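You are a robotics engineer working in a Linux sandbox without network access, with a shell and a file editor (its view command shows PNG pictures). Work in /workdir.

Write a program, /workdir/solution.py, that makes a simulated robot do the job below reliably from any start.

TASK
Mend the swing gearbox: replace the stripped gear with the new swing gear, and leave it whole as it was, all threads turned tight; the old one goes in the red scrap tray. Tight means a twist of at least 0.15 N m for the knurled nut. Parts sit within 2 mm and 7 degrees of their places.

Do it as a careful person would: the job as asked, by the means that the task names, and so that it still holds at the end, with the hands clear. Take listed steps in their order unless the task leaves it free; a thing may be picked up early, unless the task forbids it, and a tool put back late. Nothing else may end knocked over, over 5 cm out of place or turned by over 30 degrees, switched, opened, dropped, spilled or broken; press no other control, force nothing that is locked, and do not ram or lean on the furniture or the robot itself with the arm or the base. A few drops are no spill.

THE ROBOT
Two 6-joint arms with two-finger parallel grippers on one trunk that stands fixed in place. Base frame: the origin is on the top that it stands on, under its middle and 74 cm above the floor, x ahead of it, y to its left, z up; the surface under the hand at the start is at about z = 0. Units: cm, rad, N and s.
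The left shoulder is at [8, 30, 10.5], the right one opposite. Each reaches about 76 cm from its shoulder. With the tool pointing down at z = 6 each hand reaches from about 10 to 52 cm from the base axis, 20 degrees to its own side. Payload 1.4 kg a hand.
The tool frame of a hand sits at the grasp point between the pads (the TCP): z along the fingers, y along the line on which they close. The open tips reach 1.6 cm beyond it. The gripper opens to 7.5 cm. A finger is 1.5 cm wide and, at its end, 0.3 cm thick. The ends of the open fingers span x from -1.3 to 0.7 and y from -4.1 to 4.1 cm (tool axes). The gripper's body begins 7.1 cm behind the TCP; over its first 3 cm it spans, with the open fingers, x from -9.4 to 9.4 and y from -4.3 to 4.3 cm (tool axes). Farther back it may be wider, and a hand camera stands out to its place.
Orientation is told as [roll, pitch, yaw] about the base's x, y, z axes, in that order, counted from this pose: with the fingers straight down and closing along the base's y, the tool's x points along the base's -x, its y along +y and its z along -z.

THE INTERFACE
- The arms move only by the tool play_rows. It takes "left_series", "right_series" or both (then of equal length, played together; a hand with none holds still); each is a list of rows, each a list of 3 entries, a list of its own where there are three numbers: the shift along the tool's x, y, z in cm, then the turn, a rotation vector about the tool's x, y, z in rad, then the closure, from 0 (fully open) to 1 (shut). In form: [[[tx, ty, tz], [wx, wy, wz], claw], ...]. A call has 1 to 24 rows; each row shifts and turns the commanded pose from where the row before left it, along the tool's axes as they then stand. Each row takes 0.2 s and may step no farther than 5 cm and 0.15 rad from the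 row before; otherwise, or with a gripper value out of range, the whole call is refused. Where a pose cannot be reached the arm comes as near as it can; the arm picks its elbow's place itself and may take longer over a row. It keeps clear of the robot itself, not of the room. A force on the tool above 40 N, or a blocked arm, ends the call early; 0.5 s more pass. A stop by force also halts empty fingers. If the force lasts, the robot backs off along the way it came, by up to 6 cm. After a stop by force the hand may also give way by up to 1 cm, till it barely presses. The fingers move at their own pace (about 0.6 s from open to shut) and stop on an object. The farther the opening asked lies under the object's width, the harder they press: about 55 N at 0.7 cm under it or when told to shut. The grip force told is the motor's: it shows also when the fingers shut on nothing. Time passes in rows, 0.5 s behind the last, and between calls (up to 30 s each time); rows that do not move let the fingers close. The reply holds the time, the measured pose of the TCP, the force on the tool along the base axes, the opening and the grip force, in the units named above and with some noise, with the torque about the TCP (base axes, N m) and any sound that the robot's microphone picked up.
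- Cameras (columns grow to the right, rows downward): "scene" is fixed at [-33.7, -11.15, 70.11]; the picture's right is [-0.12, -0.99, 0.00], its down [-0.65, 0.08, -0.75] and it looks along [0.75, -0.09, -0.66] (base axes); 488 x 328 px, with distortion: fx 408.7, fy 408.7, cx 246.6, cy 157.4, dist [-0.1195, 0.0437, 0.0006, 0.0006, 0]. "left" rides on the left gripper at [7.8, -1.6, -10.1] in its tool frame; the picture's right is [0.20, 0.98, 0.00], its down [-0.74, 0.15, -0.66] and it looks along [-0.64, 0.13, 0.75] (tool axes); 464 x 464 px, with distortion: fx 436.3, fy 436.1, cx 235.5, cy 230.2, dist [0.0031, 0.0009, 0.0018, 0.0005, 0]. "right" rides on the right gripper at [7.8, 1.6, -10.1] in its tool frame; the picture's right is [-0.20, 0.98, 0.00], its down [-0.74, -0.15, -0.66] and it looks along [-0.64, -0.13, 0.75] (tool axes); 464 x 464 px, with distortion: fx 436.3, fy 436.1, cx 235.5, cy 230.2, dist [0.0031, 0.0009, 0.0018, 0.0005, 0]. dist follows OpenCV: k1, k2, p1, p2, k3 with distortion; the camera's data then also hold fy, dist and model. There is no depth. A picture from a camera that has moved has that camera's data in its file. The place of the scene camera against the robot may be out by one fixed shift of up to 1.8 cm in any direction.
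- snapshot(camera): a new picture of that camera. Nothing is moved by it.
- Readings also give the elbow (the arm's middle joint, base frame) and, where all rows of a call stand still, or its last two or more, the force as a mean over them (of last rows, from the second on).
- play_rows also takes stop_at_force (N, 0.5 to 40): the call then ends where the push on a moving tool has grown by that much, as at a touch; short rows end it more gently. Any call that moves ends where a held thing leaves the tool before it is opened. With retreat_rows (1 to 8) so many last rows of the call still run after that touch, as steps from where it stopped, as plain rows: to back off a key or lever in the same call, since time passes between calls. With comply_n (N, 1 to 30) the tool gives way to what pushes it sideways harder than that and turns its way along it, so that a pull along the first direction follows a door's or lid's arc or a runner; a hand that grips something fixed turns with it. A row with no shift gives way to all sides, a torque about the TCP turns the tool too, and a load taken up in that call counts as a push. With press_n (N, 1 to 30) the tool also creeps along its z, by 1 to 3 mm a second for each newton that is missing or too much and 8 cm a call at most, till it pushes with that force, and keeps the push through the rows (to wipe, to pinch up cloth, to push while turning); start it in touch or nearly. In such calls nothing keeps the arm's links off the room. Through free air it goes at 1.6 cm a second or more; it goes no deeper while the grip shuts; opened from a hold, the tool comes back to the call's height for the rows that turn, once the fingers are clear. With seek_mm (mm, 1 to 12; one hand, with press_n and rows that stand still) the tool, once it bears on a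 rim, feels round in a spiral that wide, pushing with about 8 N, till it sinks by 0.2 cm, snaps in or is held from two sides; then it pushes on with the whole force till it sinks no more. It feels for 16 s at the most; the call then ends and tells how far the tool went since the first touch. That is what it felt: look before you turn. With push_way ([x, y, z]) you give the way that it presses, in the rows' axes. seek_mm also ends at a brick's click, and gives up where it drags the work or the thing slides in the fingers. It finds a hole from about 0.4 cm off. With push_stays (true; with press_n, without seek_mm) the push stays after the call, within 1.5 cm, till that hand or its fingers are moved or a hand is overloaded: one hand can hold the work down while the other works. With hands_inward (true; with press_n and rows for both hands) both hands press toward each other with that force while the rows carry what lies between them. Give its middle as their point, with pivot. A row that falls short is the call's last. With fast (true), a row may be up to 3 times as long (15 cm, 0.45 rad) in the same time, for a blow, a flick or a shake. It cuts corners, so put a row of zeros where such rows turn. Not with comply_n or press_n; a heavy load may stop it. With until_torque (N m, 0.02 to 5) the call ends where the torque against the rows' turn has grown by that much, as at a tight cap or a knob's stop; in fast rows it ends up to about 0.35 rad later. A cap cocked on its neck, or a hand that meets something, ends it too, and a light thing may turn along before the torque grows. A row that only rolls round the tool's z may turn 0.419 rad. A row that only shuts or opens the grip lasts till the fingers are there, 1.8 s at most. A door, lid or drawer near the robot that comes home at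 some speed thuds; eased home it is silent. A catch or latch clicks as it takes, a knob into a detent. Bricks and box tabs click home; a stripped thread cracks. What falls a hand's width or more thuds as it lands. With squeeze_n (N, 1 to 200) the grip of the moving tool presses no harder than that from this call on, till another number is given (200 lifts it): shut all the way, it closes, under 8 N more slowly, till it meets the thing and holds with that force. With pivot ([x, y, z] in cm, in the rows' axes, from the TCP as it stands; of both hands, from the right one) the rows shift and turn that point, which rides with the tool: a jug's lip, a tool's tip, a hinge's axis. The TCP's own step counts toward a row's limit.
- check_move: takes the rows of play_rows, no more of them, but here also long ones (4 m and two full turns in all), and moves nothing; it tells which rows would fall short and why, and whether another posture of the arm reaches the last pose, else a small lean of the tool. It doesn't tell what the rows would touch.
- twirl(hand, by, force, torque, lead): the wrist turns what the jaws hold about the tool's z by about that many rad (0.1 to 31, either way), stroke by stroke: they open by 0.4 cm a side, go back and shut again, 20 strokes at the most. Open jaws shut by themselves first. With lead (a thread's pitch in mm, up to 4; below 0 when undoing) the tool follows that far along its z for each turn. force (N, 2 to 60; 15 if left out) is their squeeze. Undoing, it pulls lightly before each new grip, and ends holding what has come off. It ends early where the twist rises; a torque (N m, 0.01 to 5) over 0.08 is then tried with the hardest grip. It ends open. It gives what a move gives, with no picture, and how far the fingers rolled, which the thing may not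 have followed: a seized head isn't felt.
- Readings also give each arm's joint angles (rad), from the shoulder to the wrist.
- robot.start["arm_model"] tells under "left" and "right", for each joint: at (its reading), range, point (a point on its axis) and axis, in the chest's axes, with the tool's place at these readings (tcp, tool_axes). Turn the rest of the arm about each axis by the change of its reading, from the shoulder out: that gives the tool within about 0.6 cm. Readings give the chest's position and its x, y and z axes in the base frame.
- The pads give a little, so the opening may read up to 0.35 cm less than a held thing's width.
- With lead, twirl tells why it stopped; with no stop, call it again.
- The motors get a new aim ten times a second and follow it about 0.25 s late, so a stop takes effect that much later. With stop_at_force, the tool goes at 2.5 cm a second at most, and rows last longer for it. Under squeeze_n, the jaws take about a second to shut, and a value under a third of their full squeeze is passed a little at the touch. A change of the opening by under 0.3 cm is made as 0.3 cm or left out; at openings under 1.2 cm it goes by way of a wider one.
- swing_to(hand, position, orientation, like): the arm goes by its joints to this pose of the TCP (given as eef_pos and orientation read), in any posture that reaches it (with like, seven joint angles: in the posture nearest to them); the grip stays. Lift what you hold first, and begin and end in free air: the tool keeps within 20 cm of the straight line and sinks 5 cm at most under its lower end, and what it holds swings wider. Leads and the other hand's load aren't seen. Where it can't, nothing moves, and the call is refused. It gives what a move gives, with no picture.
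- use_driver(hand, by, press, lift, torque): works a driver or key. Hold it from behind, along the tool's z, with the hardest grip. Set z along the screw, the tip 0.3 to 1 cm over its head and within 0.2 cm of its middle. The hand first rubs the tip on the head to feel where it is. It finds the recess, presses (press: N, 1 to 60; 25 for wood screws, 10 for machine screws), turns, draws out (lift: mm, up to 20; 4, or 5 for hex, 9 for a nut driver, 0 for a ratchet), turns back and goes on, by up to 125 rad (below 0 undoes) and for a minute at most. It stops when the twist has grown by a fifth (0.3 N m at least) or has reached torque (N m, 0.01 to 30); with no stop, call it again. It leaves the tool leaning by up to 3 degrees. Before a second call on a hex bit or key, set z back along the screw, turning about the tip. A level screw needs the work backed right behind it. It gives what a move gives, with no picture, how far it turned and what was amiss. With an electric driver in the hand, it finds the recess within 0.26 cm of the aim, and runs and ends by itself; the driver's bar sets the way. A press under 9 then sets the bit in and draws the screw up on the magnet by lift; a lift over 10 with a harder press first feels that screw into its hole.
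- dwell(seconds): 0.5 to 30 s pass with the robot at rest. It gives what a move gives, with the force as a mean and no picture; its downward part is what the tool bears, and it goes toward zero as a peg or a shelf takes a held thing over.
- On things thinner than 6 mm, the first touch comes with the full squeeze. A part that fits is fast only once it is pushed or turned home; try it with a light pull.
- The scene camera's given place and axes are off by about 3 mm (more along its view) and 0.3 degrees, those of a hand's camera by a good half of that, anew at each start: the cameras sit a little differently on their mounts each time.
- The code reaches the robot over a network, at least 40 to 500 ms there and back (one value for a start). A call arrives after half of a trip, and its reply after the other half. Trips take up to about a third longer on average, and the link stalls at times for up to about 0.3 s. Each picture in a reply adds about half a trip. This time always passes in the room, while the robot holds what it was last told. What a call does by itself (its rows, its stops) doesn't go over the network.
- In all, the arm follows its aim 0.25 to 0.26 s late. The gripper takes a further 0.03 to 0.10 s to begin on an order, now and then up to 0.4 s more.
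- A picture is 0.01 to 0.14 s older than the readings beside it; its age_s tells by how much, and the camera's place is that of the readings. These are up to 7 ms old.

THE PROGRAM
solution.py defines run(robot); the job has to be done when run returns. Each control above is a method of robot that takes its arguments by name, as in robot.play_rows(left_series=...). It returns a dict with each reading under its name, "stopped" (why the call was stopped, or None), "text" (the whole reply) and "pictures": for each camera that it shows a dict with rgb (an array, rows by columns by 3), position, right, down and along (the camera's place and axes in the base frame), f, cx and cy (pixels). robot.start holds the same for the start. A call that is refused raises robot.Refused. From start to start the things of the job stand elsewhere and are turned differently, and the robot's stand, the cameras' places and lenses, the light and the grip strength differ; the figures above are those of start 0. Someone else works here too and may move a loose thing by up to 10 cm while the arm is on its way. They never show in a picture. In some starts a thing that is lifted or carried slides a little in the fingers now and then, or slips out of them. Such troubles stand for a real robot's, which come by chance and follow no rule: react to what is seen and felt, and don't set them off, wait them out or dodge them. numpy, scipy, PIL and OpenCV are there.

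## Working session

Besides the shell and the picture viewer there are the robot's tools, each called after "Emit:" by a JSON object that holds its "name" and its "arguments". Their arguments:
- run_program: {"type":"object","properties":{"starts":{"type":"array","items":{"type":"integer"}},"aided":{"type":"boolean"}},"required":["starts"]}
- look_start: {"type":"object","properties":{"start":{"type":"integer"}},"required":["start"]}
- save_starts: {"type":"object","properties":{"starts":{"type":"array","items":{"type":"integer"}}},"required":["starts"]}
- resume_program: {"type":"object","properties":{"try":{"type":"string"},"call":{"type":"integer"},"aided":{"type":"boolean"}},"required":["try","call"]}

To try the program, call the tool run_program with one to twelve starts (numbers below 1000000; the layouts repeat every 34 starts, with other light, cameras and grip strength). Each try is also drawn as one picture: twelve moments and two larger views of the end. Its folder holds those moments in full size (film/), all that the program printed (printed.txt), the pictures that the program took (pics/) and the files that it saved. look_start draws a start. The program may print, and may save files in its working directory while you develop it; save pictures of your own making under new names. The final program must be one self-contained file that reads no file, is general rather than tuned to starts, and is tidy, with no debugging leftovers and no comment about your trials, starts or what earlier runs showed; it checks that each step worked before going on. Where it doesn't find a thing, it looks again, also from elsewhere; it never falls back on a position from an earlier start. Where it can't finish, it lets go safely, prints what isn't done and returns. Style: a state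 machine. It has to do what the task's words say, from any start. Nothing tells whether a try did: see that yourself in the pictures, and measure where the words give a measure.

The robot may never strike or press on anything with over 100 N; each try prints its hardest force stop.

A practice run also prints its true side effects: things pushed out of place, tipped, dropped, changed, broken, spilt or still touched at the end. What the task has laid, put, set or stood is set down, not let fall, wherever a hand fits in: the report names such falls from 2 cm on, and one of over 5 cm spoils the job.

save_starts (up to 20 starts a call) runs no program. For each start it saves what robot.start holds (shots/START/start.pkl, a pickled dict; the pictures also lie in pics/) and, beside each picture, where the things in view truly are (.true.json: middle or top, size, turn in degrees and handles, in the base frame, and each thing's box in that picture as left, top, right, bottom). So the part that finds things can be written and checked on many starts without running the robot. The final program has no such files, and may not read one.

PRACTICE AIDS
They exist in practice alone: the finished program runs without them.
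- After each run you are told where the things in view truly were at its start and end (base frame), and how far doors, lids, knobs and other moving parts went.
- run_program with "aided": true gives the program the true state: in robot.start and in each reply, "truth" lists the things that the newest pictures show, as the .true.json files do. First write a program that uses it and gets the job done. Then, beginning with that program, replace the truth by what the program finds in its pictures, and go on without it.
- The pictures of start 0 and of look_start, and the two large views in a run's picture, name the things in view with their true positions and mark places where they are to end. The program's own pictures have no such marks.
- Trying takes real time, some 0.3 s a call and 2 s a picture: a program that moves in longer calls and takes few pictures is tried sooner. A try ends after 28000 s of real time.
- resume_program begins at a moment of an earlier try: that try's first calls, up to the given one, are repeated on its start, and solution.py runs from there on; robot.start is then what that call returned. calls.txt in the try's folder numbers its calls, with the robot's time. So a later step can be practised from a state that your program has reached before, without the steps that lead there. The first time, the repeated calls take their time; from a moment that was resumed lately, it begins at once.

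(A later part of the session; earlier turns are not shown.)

```bash
cd /workdir && ls && wc -l dev/*.py
```

```text
dev
mont.py
pics
runs
shots
solution.py
start0
tmp
   330 dev/arm.py
   294 dev/bench.py
    19 dev/build.py
    15 dev/cam.py
    24 dev/crop.py
    17 dev/data.py
    69 dev/dbg.py
     9 dev/ed.py
    47 dev/exp.py
     8 dev/exph.py
    20 dev/fake.py
    83 dev/geo.py
    14 dev/hand.py
   454 dev/job.py
    42 dev/kin.py
    38 dev/lib.py
     5 dev/main.py
    93 dev/models.py
    83 dev/parts.py
     7 dev/plot.py
    14 dev/set.py
    26 dev/show.py
    11 dev/sum.py
    17 dev/t1.py
    14 dev/t10.py
    27 dev/t11.py
    29 dev/t12.py
    37 dev/t13.py
    12 dev/t14.py
    36 dev/t15.py
    17 dev/t16.py
    24 dev/t17.py
    14 dev/t18.py
    26 dev/t19.py
    27 dev/t2.py
    17 dev/t20.py
    12 dev/t21.py
     9 dev/t22.py
    13 dev/t23.py
    16 dev/t24.py
    25 dev/t25.py
    16 dev/t26.py
    10 dev/t27.py
    11 dev/t28.py
    23 dev/t29.py
    20 dev/t3.py
    23 dev/t30.py
    35 dev/t4.py
    34 dev/t5.py
    52 dev/t6.py
    32 dev/t7.py
    33 dev/t8.py
    15 dev/t9.py
    56 dev/tool.py
   331 dev/vis.py
  2785 total
```

```bash
cd /workdir && cat dev/job.py
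```

```text
from bench import *

# ---------------------------------------------------------------- the job

# Where a part is tried that does not go in, in the tool's x and y.
TAPS = 0.14 * np.array([(0, 0), (0, 0), (1, 0), (-1, 0), (0, 1), (0, -1), (1.2, 1), (-1.2, -1), (-1.2, 1), (1.2, -1),
                        (2.2, 0), (-2.2, 0)])
BESIDE = (0.0, 0.4)   # where a nut surely meets the top of its stud


class Job(Bench):
    """A state machine. Each state is a method that returns the next state."""

    def __init__(self, robot):
        super().__init__(robot)
        first, second = self.nuts
        self.steps = [(first, LOOSE), (second, LOOSE), (self.cover, LOOSE), (self.wheel, LOOSE),
                      (self.old_gear, SCRAP), (self.new_gear, SEAT), (self.wheel, SEAT), (self.cover, SEAT),
                      (second, SEAT), (first, SEAT)]
        self.failures = 0

    @property
    def part(self):
        return self.steps[0][0]

    def run(self):
        state, last_resorts = self.survey, {self.give_up: self.withdraw, self.withdraw: None}
        while state:
            dbg_state(self, state)
            try:
                state = state()
            except (Trouble, self.robot.Refused) as trouble:
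                print(f"{state.__name__}: {trouble}")
                dbg_log('TROUBLE', trouble)
                self.failures += 1
                state = last_resorts.get(state, self.recover if self.failures < 8 else self.give_up)

    # Helpers

    def sight(self, part):
        """Looks, and finds again what the hand is about to take or to fill."""
        picture = self.look()
        found = self.sight_box(picture, part.at != LOOSE)
        if part.at == LOOSE:
            found = self.sight_loose(picture, part, 2.5)
        elif part.at == SEAT and part.threaded:
            found = self.sight_seated(picture, part, 0.25)
        elif part.at == HAND and not part.sure:
            self.set_down(part)
            raise Trouble(f"the {part.name} is not seen well in the hand")
        if not found:
            raise Trouble(f"the {part.name if part.at != HAND else 'gearbox'} is not where it was")

    def line_up(self, part, goal, within):
        """Brings the hand to a pose that follows what the camera shows."""
        for _ in range(4):
            self.arm.settle(goal(), 0.7 * within)
            before = goal()
            self.sight(part)
            if norm(goal()[:3, 3] - before[:3, 3]) > 1.0:
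                raise Trouble("the work has moved")
            miss = self.arm.pose[:3, 3] - goal()[:3, 3]
            dbg_log('line_up', miss, np.degrees(gap(self.arm.pose, goal())[3:]))
            if norm(miss * (1, 1, 0.5)) < within:
                return

    def best(self, choices, width, part, rise):
        """Of (cost, tool poses, choice), the cheapest choice whose poses have room and lie in reach."""
        fitting = []
        for cost, tools, choice in sorted(choices, key=lambda entry: entry[0]):
            if len(fitting) < 6 and all(self.arm.reaches(tool, rise) for tool in tools):
                room = min(self.room(tool, width, part) for tool in tools)
                if room > 0.05:
                    fitting.append((cost - 2 * min(room, 0.5), choice))
        return min(fitting, key=lambda entry: entry[0])[1] if fitting else None

    def awkward(self, tool, at_box):
        """What a tool pose costs: for its roll, of which each failure favours another, and for facing off the gearbox."""
        toward = apply(self.box, (-1, 2, 0))[:2] - tool[:2, 3]
        roll = self.arm.stance(tool)[0] - (0.0, 0.0, 0.9, -0.9, 1.5, -1.5)[self.failures % 6]
        return 0.5 * roll ** 2 + at_box * 0.1 * float(tool[:2, 0] @ toward)

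    def stroke_ends(self, nut):
        """The least and the greatest roll at which the hand can hold the nut on its stud."""
        place = apply(self.box, nut.seat[:3, 3] + nut.hang * UP)
        rolls = np.arange(-2.1, 2.11, 0.05)
        free = "".join("x" if self.arm.reaches(self.arm.facing(place, roll), 0.9) else " " for roll in rolls)
        longest = max(free.split(), key=len, default="")
        if len(longest) < 20:
            raise Trouble(f"the {nut.name} is out of reach")
        return rolls[free.index(longest) + 1], rolls[free.index(longest) + len(longest) - 2]

    def on_nut(self, nut, roll):
        return self.arm.facing(self.where(nut)[:3, 3] + nut.hang * UP, roll)

    def roll_to(self, nut, roll, step, lead=0.0, **options):
        """Rolls the hand about the nut's stud."""
        angle = roll - self.arm.stance(self.arm.true(self.arm.command))[0]
        return self.arm.turn(self.where(nut)[:3, 3], angle, step, lead * angle / (2 * np.pi), **options)

    def regrip(self, nut, roll):
        """Lets the nut go, swings the hand back above it, measures how high it now is and comes down round it."""
        self.arm.open(nut.opening)
        self.arm.rise(1.6)
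        self.roll_to(nut, roll, 0.36)
        self.arm.sync()
        self.sight(nut)
        self.arm.settle(shift(z=1.2) @ self.on_nut(nut, roll), 0.25, 3)
        self.arm.settle(self.on_nut(nut, roll), 0.1, 5)

    def squeeze(self, part, force):
        """Shuts the fingers on the part, which centres it between them."""
        self.grip = inv(self.arm.pose) @ self.where(part)
        self.grip[1, 3] = 0.0
        self.arm.shut(force)
        if not 0.5 * part.width < self.arm.width < part.width + 0.35:
            raise Trouble(f"the fingers have not closed on the {part.name}")

    def let_go(self, part, at):
        """Opens the fingers and draws them up clear of the part."""
        pose = self.where(part)
        part.at, part.pose, part.sure = at, upright(pose), False
        if at == LOOSE:
            part.pose[2, 3] = np.clip(pose[2, 3], -0.25, 0.1)
        if at == SEAT:
            part.pose = shift(z=(inv(self.box) @ pose)[2, 3] - part.seat[2, 3]) @ part.seat
        self.arm.open(part.opening)
        self.arm.rise(part.top + 2.4 - part.hang)

    def set_down(self, part):
        """Stands the held part on bare table."""
        for spot in self.spots(part):
            tool = spot @ inv(part.pose)
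            if self.arm.reaches(tool, 4) and self.room(shift(z=0.5) @ tool, part.opening, part) > 1.5:
                break
        else:
            self.map_table()
            raise Trouble(f"there is no room for the {part.name}")
        dbg_log('spot', spot[:3, 3], np.degrees(self.arm.stance(tool)))
        self.arm.travel(shift(z=3.5) @ tool, self.carry_height())
        self.sight_box(self.look(), False)
        if not self.bare(spot, part, -1.0):
            raise Trouble(f"the place for the {part.name} is no longer bare")
        self.arm.settle(shift(z=1.0) @ spot @ inv(part.pose), 0.15)
        if not self.arm.lower(shift(z=-1.0) @ spot @ inv(part.pose)) or self.where(part)[2, 3] > 0.6:
            raise Trouble(f"the {part.name} has not met the table")
        self.let_go(part, LOOSE)

    def twist(self, nut, angle, torque):
        """One stroke with the hardest grip. True if a twist of that much has ended it."""
        high = self.stroke_ends(nut)[1]
        self.squeeze(nut, 60)
        stopped = self.roll_to(nut, high - angle, 0.13, PITCH, until_torque=torque)
        dbg_log('twist', torque, stopped, 'turned %.2f' % (high - self.arm.stance(self.arm.pose)[0]))
        self.regrip(nut, high)
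        return "torque" in (stopped or "")

    # States

    def survey(self):
        """Draws both hands in and looks round for the gearbox and the trays."""
        def study(picture):
            self.note_trays(picture)
            if self.box_share < 0.7:
                seen, share = self.find_box(picture)
                if share > self.box_share:
                    self.box, self.box_share = picture.pose @ seen, share
            return self.box is not None and len(self.trays) == 2

        for arm in self.arms:
            arm.travel(arm.lookout(-0.2))
        found = study(Picture(self.robot.snapshot(camera="scene")["pictures"]["scene"]))
        for bearings in BEARINGS:
            for self.arm in self.arms:
                if not found:
                    found = any(study(picture) for picture in self.sweep(bearings))
                    self.arm.travel(self.arm.lookout(-0.2))
        if not found:
            raise Trouble("the gearbox or a tray is not to be seen")
        self.box = shift(*self.box[:2, 3]) @ spin(heading(self.box))
        self.arm = min(self.arms, key=lambda arm: max(arm.chain.range(self.box[:3, 3]) + 22,
                                                      *map(arm.chain.range, self.trays.values())))
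        return self.calibrate

    def calibrate(self):
        """Learns the working arm's errors on the gearbox, then maps the table with it."""
        if not list(self.box_views()):
            raise Trouble("the gearbox is not to be seen")
        self.map_table()
        dbg_plan(self)
        return self.approach

    def next_step(self):
        self.steps.pop(0)
        self.failures = 0
        return self.approach if self.steps else self.inspect

    def approach(self):
        """Finds the step's part."""
        part = self.part
        if part.at == LOOSE:
            self.arm.open(FULL_OPEN)
            if part.pose is None:
                part.pose = shift(*self.view_tray(BLUE) + 0.4 * UP)
            self.view_loose(part)
        return self.grasp

    def grasp(self):
        """Brings the open fingers round the part, by sight."""
        part = self.part
        lift = max(part.gates) - part.seat[2, 3]
        if part.threaded and part.at == SEAT:
            roll = self.stroke_ends(part)[self.steps[0][1] == SEAT]
            hold = inv(self.where(part)) @ self.on_nut(part, roll)
        else:
            choices = []
            for hold, cost in part.holds():
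                tools = [self.where(part) @ hold] + [self.box @ part.seat @ hold] * (part.keyed and part.at == LOOSE)
                choices.append((cost + sum(self.awkward(tool, part.at == SEAT) for tool in tools), tools, hold))
            hold = self.best(choices, part.opening, part, max(lift, 2.5))
            if hold is None:
                raise Trouble(f"the {part.name} is out of reach")

        def goal(height):
            return shift(z=height) @ self.where(part) @ hold

        hover = part.top + 2.3 - part.hang
        self.arm.open(part.opening)
        height = self.carry_height() if part.at == SEAT else goal(hover)[2, 3] + 2
        self.arm.travel(self.arm.above(goal(0), height), self.carry_height())
        self.sight(part)
        self.arm.travel(goal(hover))
        self.line_up(part, lambda: goal(hover), 0.15)
        if self.arm.lower(goal(0.1), 0.6) and self.arm.pose[2, 3] > goal(0.4)[2, 3]:
            raise Trouble(f"the fingers have met the {part.name}")
        self.line_up(part, lambda: goal(0), 0.09)
        if part.threaded and part.at == SEAT:
            return self.screw if self.steps[0][1] == SEAT else self.unscrew
        self.squeeze(part, part.squeeze)
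        return self.lift

    def unscrew(self):
        """Turns the nut back, stroke by stroke, till it follows a light pull."""
        nut = self.part
        low, high = self.stroke_ends(nut)
        for stroke in range(int(75 / (high - low))):
            fast = nut.pose[2, 3] > nut.seat[2, 3] + 0.06
            self.squeeze(nut, nut.squeeze if fast else 60)
            self.roll_to(nut, high, 0.28 if fast else 0.13, PITCH)
            if nut.pose[2, 3] > nut.rest - 0.15 or stroke * (high - low) > 36:
                rise = self.arm.rise(0.7)
                dbg_log('pull %.2f' % rise)
                if rise > 0.2:
                    nut.pose = shift(z=rise) @ nut.pose
                    return self.lift
                self.arm.rise(0.0)
            self.regrip(nut, low)
        raise Trouble(f"the {nut.name} does not come off")

    def lift(self):
        """Draws the part straight up."""
        part = self.part
        way = max(part.gates) - part.pose[2, 3] + 0.2 if part.at == SEAT else 2.0
        self.note_grip(part, self.grip)
        if self.arm.rise(way, 0.5) < way - 2.5 * self.arm.slack:
            raise Trouble(f"the {part.name} does not come free")
        return self.deliver

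    def deliver(self):
        """Sees how the part lies in the hand, and where it has to go."""
        self.look()
        return {LOOSE: self.put_aside, SCRAP: self.scrap, SEAT: self.insert}[self.steps[0][1]]

    def put_aside(self):
        """Stands the part on the table and sees that it stays there."""
        part = self.part
        self.set_down(part)
        if not self.sight_loose(self.look(), part, 4):
            raise Trouble(f"the {part.name} does not stand where it was put")
        return self.next_step if self.steps[0][1] == LOOSE else self.approach

    def scrap(self):
        """Sets the stripped gear down in the red tray."""
        part = self.part
        middle = self.view_tray(RED)
        inward = apply(spin(self.arm.chain.bearing(middle)), (-1, 0, 0))
        place = middle + inward * np.clip(self.arm.chain.range(middle) - 50, 0, 1.5)
        tool = self.arm.reachable(place + (part.hang + 4.4) * UP)
        self.arm.travel(tool, self.carry_height())
        picture = self.look()
        seen = picture.colours(grid(middle + 0.4 * UP, 3.5, 0.5))
        if (seen == WOOD).sum() > 0.1 * (seen == RED).sum() or not (seen == RED).any():
            raise Trouble("the red tray is not under the hand")
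        self.arm.move(shift(z=-2.2) @ tool)
        if not self.arm.lower(shift(z=-5.5) @ tool):
            raise Trouble("the stripped gear has not met the tray's floor")
        self.let_go(part, SCRAP)
        self.arm.open(FULL_OPEN)
        seen = self.look().colours(grid(part.pose[:3, 3] * (1, 1, 0) + UP, 4.0, 0.5))
        dbg_log('scrap', np.bincount(seen, minlength=5))
        if (seen == RED).sum() < 30 or np.isin(seen, (WOOD, OTHER)).sum() < 20:
            part.at = LOOSE
            raise Trouble("the stripped gear is not seen in the red tray")
        return self.next_step

    def insert(self):
        """Lines the part up over its pin or stud and feels it down."""
        part = self.part
        choices = []
        for turn in [0.0] if part.keyed else np.arange(24) * np.pi / 12:
            tool = self.box @ part.seat @ spin(turn) @ inv(part.pose)
            cramped = part.threaded and self.arm.stance(tool)[0] < 0.2
            choices.append((self.awkward(tool, True) + 5 * cramped, [tool], turn))
        turn = self.best(choices, part.opening, part, max(part.gates) - part.seat[2, 3])
        if turn is None:
            self.set_down(part)
            raise Trouble(f"the {part.name} has to be gripped anew")

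        def goal(height):
            tool = self.box @ shift(z=height - part.seat[2, 3]) @ part.seat @ spin(turn) @ inv(part.pose)
            return tool @ shift(*aside)

        def height():
            return (inv(self.box) @ self.where(part))[2, 3]

        aside, gates = TAPS[0], part.gates
        if part.fin:
            self.view_box()
        self.arm.travel(self.arm.above(goal(gates[0]), self.carry_height()), self.carry_height())
        self.sight(part)
        self.arm.travel(goal(gates[0] + 0.4))
        for aside in [BESIDE] * part.threaded + list(TAPS):
            for gate in gates:
                if gate != gates[0] and self.arm.lower(goal(gate)):
                    break
                self.line_up(part, lambda: goal(gate), 0.15 if aside is BESIDE else 0.05)
            self.arm.lower(goal(part.rest - 0.6))
            if part.rest + 0.35 < height() < part.pin - 0.35:
                self.arm.wiggle(self.where(part)[:3, 3])
                self.arm.lower(goal(part.rest - 0.6))
            dbg_log('proud %.2f' % (height() - part.rest), aside, (inv(self.box) @ self.where(part))[:3, 3])
            if aside is not BESIDE and height() < part.rest + (0.2 if part.threaded else 0.35):
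                break
            if aside is BESIDE or abs(height() - part.pin) < 0.3:
                self.feel_held(part, np.clip(height() - part.pin, -0.4, 0.4))
            gates = part.gates[-1:] if height() < min(part.gates) else part.gates
            self.arm.rise(gates[0] - height())
        else:
            raise Trouble(f"the {part.name} does not go in")
        if part.threaded:
            part.at, part.pose = SEAT, shift(z=part.rest - part.seat[2, 3]) @ part.seat
            self.roll_to(part, self.stroke_ends(part)[0], 0.13)
            self.regrip(part, self.stroke_ends(part)[1])
            return self.screw
        self.let_go(part, SEAT)
        return self.check_seat

    def check_seat(self):
        """Sees that the part lies right down in its place."""
        part = self.part
        part.pose = part.seat
        self.arm.open(FULL_OPEN)
        if not any(self.sight_seated(picture, part, 0.6) for picture in self.box_views()):
            raise Trouble(f"the {part.name} is not seen in its place")
        if part.pose[2, 3] > part.seat[2, 3] + 0.18:
            raise Trouble(f"the {part.name} stands proud")
        part.pose, part.sure = shift(z=part.seat[2, 3] - part.pose[2, 3]) @ part.pose, True
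        return self.next_step

    def screw(self):
        """Runs the nut down its stud with a light grip."""
        nut = self.part
        low, high = self.stroke_ends(nut)
        for _ in range(int(40 / (high - low))):
            if nut.pose[2, 3] < nut.seat[2, 3] + 0.13:
                break
            self.squeeze(nut, 20)
            if nut.pose[2, 3] > nut.rest - 0.1:
                self.arm.rise(-0.4)
            self.roll_to(nut, low, 0.28, PITCH)
            self.regrip(nut, high)
        if nut.pose[2, 3] > nut.rest - 0.12:
            raise Trouble(f"the {nut.name} does not run down")
        return self.tighten

    def tighten(self):
        """Turns the nut till the twist stops the hand, gives it a firm last turn, and tries that it holds."""
        nut = self.part
        low, high = self.stroke_ends(nut)
        for _ in range(int(45 / (high - low))):
            if self.twist(nut, high - low, 0.25):
                self.twist(nut, 0.7, 0.7)
                if self.twist(nut, 0.7, 0.25) and nut.pose[2, 3] < nut.seat[2, 3] + 0.22:
                    self.arm.rise(2.0)
                    return self.next_step
        raise Trouble(f"the {nut.name} does not come tight")

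    def inspect(self):
        """Looks the mended gearbox over."""
        self.arm.open(FULL_OPEN)
        unseen = self.nuts + [self.cover]
        for picture in self.box_views():
            unseen = [part for part in unseen
                      if not self.sight_seated(picture, part, 0.1) or part.pose[2, 3] > part.seat[2, 3] + 0.2]
            if not unseen:
                break
        for part in unseen:
            print(f"The {part.name} is not seen right down in its place.")
        return self.withdraw

    def recover(self):
        """Gets the hand clear after a step has failed, and takes that step up again."""
        if self.box is None or self.arm is None or len(self.trays) < 2:
            return self.survey
        if not self.arm.errors.any():
            return self.calibrate
        if not self.steps:
            return self.withdraw
        part = self.held
        if part and self.arm.width < 0.5 * part.width:
            self.arm.open(FULL_OPEN)
            dbg_lost(self)
            part.at, part.pose = LOOSE, shift(*self.where(part)[:2, 3])
        if not self.held:
            self.arm.open(self.part.opening)
        self.arm.escape(min(self.carry_height(), self.arm.pose[2, 3] + 3.5))
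        self.view_box()
        return self.deliver if self.held else self.approach

    def give_up(self):
        """Sets down what the hand still holds."""
        if self.held:
            self.set_down(self.held)
        return self.withdraw

    def withdraw(self):
        """Tells how the job stands, lets go of anything where it is borne, and draws the hand clear."""
        for part, goal in self.steps:
            tight = " and turned tight" if part.threaded and goal == SEAT else ""
            print(f"Not done: the {part.name} is yet to be put {goal}{tight}.")
        if not self.steps:
            print("The gearbox is mended.")
        if self.arm and self.box is not None:
            if self.held:
                self.arm.lower(shift(z=-1.0 - self.where(self.held)[2, 3]) @ self.arm.pose)
                self.let_go(self.held, LOOSE)
            self.arm.open(max(self.arm.width, 3.1))
            parks = [self.arm.lookout(inward) for inward in (-0.6, -0.3, 0.0, 0.3)]
            self.arm.travel(max(parks, key=lambda pose: self.beside_box(pose[:3, 3])), self.carry_height())
        return None


def run(robot):
    Job(robot).run()
```

```bash
cd /workdir && cat dev/bench.py dev/parts.py
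```

```text
from parts import *

# ---------------------------------------------------------------- what is known of the work

GOOD, FAIR = 0.58, 0.46   # the share of a thing's edges that makes a sighting: anywhere, and where it is expected
BEARINGS = np.radians([50, 25, 0, 75, -25]), np.radians([-12, 12, 37, 62, 87, -37])


class Bench:
    """Where the gearbox, its parts and the trays are, and the looks that keep this up to date."""

    def __init__(self, robot):
        self.robot = robot
        self.arms = [Arm(robot, side, robot.start) for side in ("left", "right")]
        self.arm = None
        self.box, self.box_share = None, GOOD
        self.trays, self.tray_merits = {}, {RED: 0.3, BLUE: 0.25}
        self.plan = Plan()
        self.nuts = [make_nut("first nut", 5.6), make_nut("second nut", -5.6)]
        self.cover, self.wheel = make_cover(), make_wheel()
        self.old_gear, self.new_gear = make_gear("stripped gear", 2.175), make_gear("new gear", 2.19)
        self.new_gear.at, self.new_gear.pose = LOOSE, None
        self.parts = self.nuts + [self.cover, self.wheel, self.old_gear, self.new_gear]
        # How the held part lies in the hand, the doubt along the fingers, and its best sighting so far.
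        self.grip, self.grip_play, self.grip_share = None, 0.0, 0.0

    @property
    def held(self):
        return next((part for part in self.parts if part.at == HAND), None)

    def where(self, part):
        """The part's pose in the room."""
        return {SEAT: self.box, HAND: self.arm.pose}.get(part.at, np.eye(4)) @ part.pose

    def box_shape(self, without=None):
        """The gearbox as it now stands, in its own frame."""
        shapes = [stand_shape(), case_shape() if self.cover.at == SEAT else open_case_shape()]
        for part in self.parts:
            if part.at == SEAT and part is not without:
                shapes.append(part.shape.placed(part.pose, edges=part.sure and part in (self.cover, self.wheel)))
        return Shape(*shapes)

    def bodies(self, without=None):
        """The bodies of the gearbox and of the loose parts, in the room."""
        shapes = [part.shape.placed(part.pose) for part in self.parts
                  if part.at == LOOSE and part.pose is not None and part is not without]
        return Shape(self.box_shape(without).placed(self.box), *shapes).bodies

    def room(self, tool, width, without):
        """How far the hand at this pose keeps from the robot's columns and all other bodies, if above the table."""
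        fixed = Shape().drum(0, 0, 0, 60, 6)
        for arm in self.arms:
            if arm is not self.arm:
                fixed.drum(*arm.chain.foot, 0, 40, 7)
        points = apply(tool, hand_points(width))
        return clearance(points, fixed.bodies + self.bodies(without)) if points[:, 2].min() > 0.1 else -1.0

    # The gearbox

    def find_box(self, picture):
        """Searches a picture for the gearbox. Returns its pose in the camera's frame and its share."""
        feet = np.array([arm.chain.foot for arm in self.arms])
        places = Plan.CELLS[np.linalg.norm(Plan.CELLS[:, None, :2] - feet, axis=2).min(axis=1) < 48]
        places = places[picture.shows(places + 4 * UP) & (places[:, 0] > 3)]
        best, shape, doubt = (None, 0.0), self.box_shape(), [2, 2, 2, 0.05, 0.05, 0.15]
        if len(places):
            for pose in picture.scan(shape, places, [spin(turn) for turn in np.arange(36) * np.pi / 18], 1.0):
                expected = inv(picture.pose) @ pose
                seen, share = picture.fit_near(shape, expected, 0.4 * np.array(doubt), 3, (14, 12, 9, 6, 4, 3))
                seen, share = picture.fit(Shape(shape, slot_shape()), seen, expected, doubt, (5, 3, 2, 2))
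                share *= min(1.0, len(picture.in_view(shape, seen)[0]) / 160)
                best = max(best, (seen, share), key=lambda result: result[1])
        dbg_log('find_box %.2f' % best[1], None if best[0] is None else (picture.pose @ best[0])[:3, 3])
        return best

    def adopt_box(self, picture, seen):
        """Takes a sighting of the gearbox, and learns the arm's errors from it."""
        change = gap(self.box, picture.pose @ seen)
        moved = not self.arm.errors.any() or norm(change[:2]) > 1.0 or abs(change[5]) > 0.1
        self.arm.learn_errors(seen, moved)
        picture.pose = self.arm.pose @ self.arm.mount
        self.box = picture.pose @ seen
        dbg_box(self, picture, seen, change, moved)

    def sight_box(self, picture, search):
        """Refits the gearbox where it should be; with search, also wherever else in the picture."""
        shape, expected, doubt = self.box_shape(), inv(picture.pose) @ self.box, np.array([0.3] * 3 + [0.012] * 3)
        fine, count = Shape(shape, slot_shape()), len(picture.in_view(shape, expected)[0])
        seen, share = expected, 0.0
        if count >= (70 if search else 120):
            for tries, reaches in ((1, (7, 5, 3)), (8, (14, 9, 6, 4, 3))):
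                if share < 0.65:
                    seen, _ = picture.fit_near(shape, expected, doubt * (1.5 if tries > 1 else 1), tries, reaches)
                    seen, share = picture.fit(fine, seen, expected, doubt, (3, 2, 2))
        elif search:   # little of it shows, so the readings have most of the say
            if count < 15:
                return True
            seen, share = picture.fit(fine, expected, expected, [0.2, 0.2, 0.06, 0.003, 0.003, 0.004], (7, 5, 3, 2))
        dbg_note(picture, box=share, count=count)
        if share < FAIR and search:
            seen, share = self.find_box(picture)
            share *= share >= GOOD
        if share >= FAIR:
            self.adopt_box(picture, seen)
        return share >= FAIR

    def box_views(self, rolls=(0.0, 0.9, -0.9)):
        """Pictures of the whole gearbox from one side after another. Where it is gone, the hand looks all round."""
        for roll in rolls:
            view = self.arm.viewpoint(apply(self.box, (0, 2.8, 3)), self.carry_height() + 2, roll, -0.1)
            if view is not None:
                self.arm.travel(view, self.carry_height())
                picture = self.look()
                if self.sight_box(picture, True):
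                    yield picture
                elif not any(self.sight_box(other, True) for other in self.sweep(np.concatenate(BEARINGS))):
                    raise Trouble("the gearbox is not to be seen")

    def view_box(self):
        next(self.box_views(), None)

    # The parts

    def note_grip(self, part, pose, play=0.12):
        part.at, part.pose = HAND, pose
        self.grip, self.grip_play, self.grip_share = pose, play, 0.0

    def sight_held(self, picture, part):
        """Finds how the part lies in the fingers; it may have slid down or swung."""
        def fit():
            return part.fit(picture, tool, self.grip, [0.12, 0.08, self.grip_play, 0.01, 0.015, 0.02], 3)

        if self.arm.width < 0.5 * part.width:
            raise Trouble(f"the {part.name} has slipped out of the fingers")
        tool = inv(self.arm.mount)
        seen, share = fit()
        if share < max(GOOD, self.grip_share - 0.12):
            doubt = [0.15, 0.08, 0.5, 0.02, 0.06, 0.05] if part.threaded else [0.4, 0.1, 0.5, 0.03, 0.2, 0.05]
            slid, slid_share = part.fit(picture, tool, self.grip, doubt, 24)
            if slid_share > max(FAIR, share + 0.12):
                dbg_log('SLID %.2f %.2f' % (share, slid_share), gap(self.grip, self.arm.mount @ slid))
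                self.note_grip(part, self.arm.mount @ slid)
                seen, share = fit()
        dbg_part(self, picture, part, seen, share, self.arm.mount @ seen)
        self.grip_share, part.sure = max(self.grip_share, share), share >= FAIR
        if part.sure:
            part.pose = self.arm.mount @ seen
        picture.screens += part.shape.placed(tool @ part.pose).bodies

    def feel_held(self, part, error):
        """A touch has shown the held part to be this much lower than seen: it is farther from the camera."""
        sight = part.pose[:3, 3] + part.top / 2 * part.pose[:3, 2] - self.arm.mount[:3, 3]
        self.note_grip(part, shift(*sight * error / -(self.arm.pose[2, :3] @ sight)) @ part.pose, 0.01)

    def sight_seated(self, picture, part, play):
        """Measures how a part sits on its pin or studs, within this play in height."""
        pose = part.pose if part.fin else shift(z=part.pose[2, 3] - part.seat[2, 3]) @ part.seat
        box, screens = inv(picture.pose) @ self.box, picture.screens
        if part.teeth:
            picture.screens = screens + self.box_shape(part).placed(box).bodies
        for aside in (0.12,) if part.fin else (0.04, 0.12):
            doubt = [aside, aside, play, 0.006, 0.006, 0.02]
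            seen, share = part.fit(picture, box @ pose, np.eye(4), doubt, 4 if play < 0.4 else 10)
            if share >= GOOD:
                break
        picture.screens = screens
        dbg_part(self, picture, part, seen, share, inv(box) @ seen)
        if share >= FAIR:
            part.pose = upright(inv(box) @ seen) if part.fin else shift(*(inv(box) @ seen)[:3, 3])
        return share >= FAIR

    def sight_loose(self, picture, part, around=0.0):
        """Refits a part that stands on the table; with around, searches that far from where it was."""
        def fit(pose):
            doubt = [0.3, 0.3, 0.08 if part.threaded else 0.3, 0.012, 0.012, 0.05 if part.fin else 0.02]
            seen, share = part.fit(picture, inv(picture.pose) @ pose, np.eye(4), doubt, 6)
            share *= min(1.0, len(picture.in_view(part.outline(), seen)[0]) / 45)
            return seen, 0.0 if self.taken(picture.pose @ seen, part) else share

        seen, share = fit(part.pose)
        step = 0.4 if part.fin else 0.25
        places = grid(part.pose[:3, 3], around, step)
        places = places[picture.shows(places + part.top / 2 * UP)]
        if share < GOOD and len(places) > 1:
            turns = [spin(turn) for turn in np.arange(48) * np.pi / 24] if part.fin else [spin(heading(part.pose))]
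            fits = [fit(pose) for pose in picture.scan(part.outline(), places, turns, step, 5)]
            seen, share = max([(seen, share)] + fits, key=lambda result: result[1])
        dbg_part(self, picture, part, seen, share, picture.pose @ seen)
        found = share >= (FAIR if norm(gap(part.pose, picture.pose @ seen)[:3]) < 0.5 else GOOD)
        if found:
            part.pose = upright(picture.pose @ seen)
        return found

    def taken(self, pose, part):
        """Whether the gearbox or another part is known to be at this pose."""
        others = [self.where(other) for other in self.parts if other is not part and other.pose is not None]
        return self.beside_box(pose[:3, 3]) == 0 or any(norm(gap(other, pose)[:3]) < 1.2 for other in others)

    def beside_box(self, places):
        """The level distance of the nearest of these places from the gearbox's base plate."""
        beyond = abs(apply(inv(self.box), places)[..., :2] - (0, 2.8)) - (8.5, 7.5)
        return np.linalg.norm(np.maximum(beyond, 0), axis=-1).min()

    def view_loose(self, part):
        """Looks for a loose part where it was, then all round that place."""
        middle = part.pose[:3, 3]
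        around = [np.zeros(3)] + [apply(spin(self.arm.chain.bearing(middle) + turn), (8, 0, 0))
                                  for turn in np.arange(6) * np.pi / 3 + np.pi]
        for offset in around:
            if any(self.sight_loose(picture, part, 16) for picture in self.views(middle + offset, [0.0])):
                return
        raise Trouble(f"the {part.name} is not to be seen")

    # The table

    def note_trays(self, picture):
        plan = Plan().draw(picture, 1.0)
        for colour, least in self.tray_merits.items():
            place, merit = plan.tray(colour)
            if merit > least and min(arm.chain.range(place) for arm in self.arms) < 64:
                self.trays[colour], self.tray_merits[colour] = place, merit
                dbg_log('tray', colour, place, '%.2f' % merit)

    def view_tray(self, colour):
        """Brings a tray under the hand's camera and returns its middle."""
        for _ in range(5):
            place = self.trays[colour]
            self.tray_merits[colour] = 0.25
            self.arm.travel(self.arm.viewpoint(place, self.carry_height(), 0, -0.18), self.carry_height())
            self.note_trays(self.look())
            if self.tray_merits[colour] == 0.25:
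                for picture in self.sweep(np.concatenate(BEARINGS)):
                    self.note_trays(picture)
            elif norm(self.trays[colour] - place) < 3.5:
                return self.trays[colour]
        raise Trouble("a tray is not to be seen")

    def map_table(self):
        for picture in self.sweep(np.linspace(1.5, -0.7, 8)):
            self.sight_box(picture, False)
            self.note_trays(picture)

    def spots(self, part):
        """Poses on bare table, clear of all else, where the part can stand; the handiest first."""
        cells = Plan.CELLS
        ranges = np.linalg.norm(cells[:, :2] - self.arm.chain.foot, axis=1)
        keep = (ranges > 18) & (ranges < 40) & (self.plan.distances([OTHER], 5).ravel() > 9)
        keep &= (np.linalg.norm(cells, axis=1) > 23) & (cells[:, 0] > 12)
        cells, costs = cells[keep], (np.linalg.norm(cells - self.box[:3, 3], axis=1) + 0.4 * abs(ranges - 25))[keep]
        for cell in cells[np.argsort(costs)]:
            for roll in (0.0, 0.6, -0.6):
                turn = self.arm.chain.bearing(cell) + roll - heading(inv(part.pose) @ frame(axes=DOWN))
                if self.bare(shift(*cell) @ spin(turn), part):
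                    yield shift(*cell) @ spin(turn)

    def bare(self, pose, part, spare=0.0):
        """Whether the table is bare under and around the part at this pose."""
        discs, around = apply(pose, np.outer(part.discs, (1, 0, 0))), part.radius + spare
        if (self.plan.at(self.plan.bare, discs) < around + 2).any():
            return False
        others = [(apply(other.pose, (x, 0, 0)), other.radius) for other in self.parts for x in other.discs
                  if other.at == LOOSE and other.pose is not None]
        gaps = [np.linalg.norm(discs - place, axis=1).min() - radius for place, radius in others]
        return self.beside_box(discs) > around + 3 and min(gaps, default=np.inf) > around + 4

    # Looking

    def carry_height(self):
        """The TCP's height at which the hand and what it holds pass over the gearbox."""
        return 10.0 + (self.held.hang if self.held else 2.0)

    def look(self):
        """A picture from the working hand. It keeps the held part and the table's plan up to date."""
        picture = self.arm.look()
        if self.held:
            self.sight_held(picture, self.held)
        if self.arm.errors.any():
            self.plan.draw(picture, 0.0, [planes @ picture.pose for planes in self.bodies()])
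        return picture

    def views(self, target, rolls=(0.0, 1.0, -1.0, 1.9, -1.9)):
        """Pictures of a place from one side after another, with the gearbox refitted in each."""
        for roll in rolls:
            view = self.arm.viewpoint(target, self.carry_height(), roll)
            if view is not None and self.room(view, self.arm.width, None) > 1.0:
                self.arm.travel(view, self.carry_height())
                picture = self.look()
                self.sight_box(picture, False)
                yield picture

    def sweep(self, bearings):
        for bearing in bearings:
            self.arm.travel(self.arm.lookout(bearing), self.carry_height())
            yield self.look()
from arm import *

# ---------------------------------------------------------------- the parts

SEAT, LOOSE, HAND, SCRAP = "in its place", "on the table", "in the hand", "in the scrap tray"
PITCH = 0.08   # of the studs' thread


@dataclass(eq=False)
class Part:
    """A part of the gearbox. Its pose is in the gearbox's frame, the room's or the tool's, as it is at."""

    name: str
    shape: Shape
    seat: np.ndarray        # its pose in the mended gearbox
    top: float
    radius: float           # of the discs that make its footprint
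    hang: float             # the TCP's height over its bottom when it is held
    width: float            # what the grip then reads
    opening: float
    squeeze: float
    gates: tuple            # heights of its bottom at which it is lined up on the way in
    rest: float             # the height at which it comes to rest when put in
    pin: float              # the height at which it stops when it misses its pin or studs
    discs: tuple = (0.0,)   # x of those discs
    teeth: tuple = ()       # the height, number and radius of its teeth
    keyed: bool = False     # it goes back turned as it was
    fin: bool = False       # it is held by a fin along its x
    threaded: bool = False
    at: str = SEAT
    pose: np.ndarray = None
    sure: bool = True       # its pose in the gearbox or the hand has been borne out by sight

    def __post_init__(self):
        self.pose = self.seat

    def outline(self):
        """The shape with its teeth as a plain rim."""
        if not self.teeth:
            return self.shape
        height, _, radius = self.teeth
        shape = Shape(self.shape).ring(0, 0, height, radius + 0.02, 36)
        return shape.ring(0, 0, height - 0.6, radius + 0.05, 24, 0, NEAR)

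    def fit(self, picture, base, offset, doubt, tries):
        """Fits the part, expected at base @ offset, with the doubt in base's axes. Returns its pose and share."""
        pose, share = picture.fit_near(self.outline().placed(offset), base, doubt, tries, (7, 5, 3, 2))
        if not self.teeth:
            return pose @ offset, share
        fine, results = Shape(self.shape).teeth(*self.teeth), []
        for start in (pose, base):
            for phase in np.arange(-2, 2) * np.pi / 2 / self.teeth[1]:
                turned = offset @ spin(phase)
                fitted, share = picture.fit(fine.placed(turned), start, base, doubt, (4, 3, 2, 2))
                results.append((fitted @ turned, share))
        return max(results, key=lambda result: result[1])

    def holds(self):
        """The tool's poses, in the part's frame, at which it can be gripped, each with what it costs."""
        for lean in (0.0, 0.12, -0.12, 0.24, -0.24, 0.34, 0.44, 0.52, 0.6, 0.68):
            for turn in (0, np.pi) if self.fin else np.arange(24) * np.pi / 12:
                place = shift(1.5) @ spin(turn) @ shift(-0.3) if self.fin else spin(turn)
                yield place @ frame(self.hang * UP, rot((0, -lean, 0)) @ DOWN), 12 * abs(lean)


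def make_nut(name, x):
    return Part(name, nut_shape(), shift(x, 0, 6.3), top=1.4, radius=1.2, hang=2.15, width=2.15, opening=3.1,
                squeeze=25, gates=(7.6,), rest=6.75, pin=7.19, threaded=True)


def make_gear(name, radius):
    return Part(name, gear_shape(), shift(1.6, 0, 3), top=2.2, radius=2.3, hang=2.45, width=1.3, opening=2.3,
                squeeze=35, gates=(5.9, 4.9), rest=3.0, pin=4.57, teeth=(0.6, 44, radius))


def make_wheel():
    return Part("worm wheel", wheel_shape(), shift(-1.4, 0, 3), top=5.2, radius=1.8, hang=5.2, width=1.2, opening=2.7,
                squeeze=40, gates=(5.8, 4.9), rest=3.0, pin=4.57, teeth=(1.6, 34, 1.68), keyed=True)


def make_cover():
    return Part("cover", cover_shape(), shift(0, 0, 5.4), top=2.1, radius=3.2, hang=2.62, width=0.32, opening=2.0,
                squeeze=45, gates=(8.6, 7.5), rest=5.4, pin=7.19, discs=(-3.5, 0.0, 3.5), keyed=True, fin=True)
```

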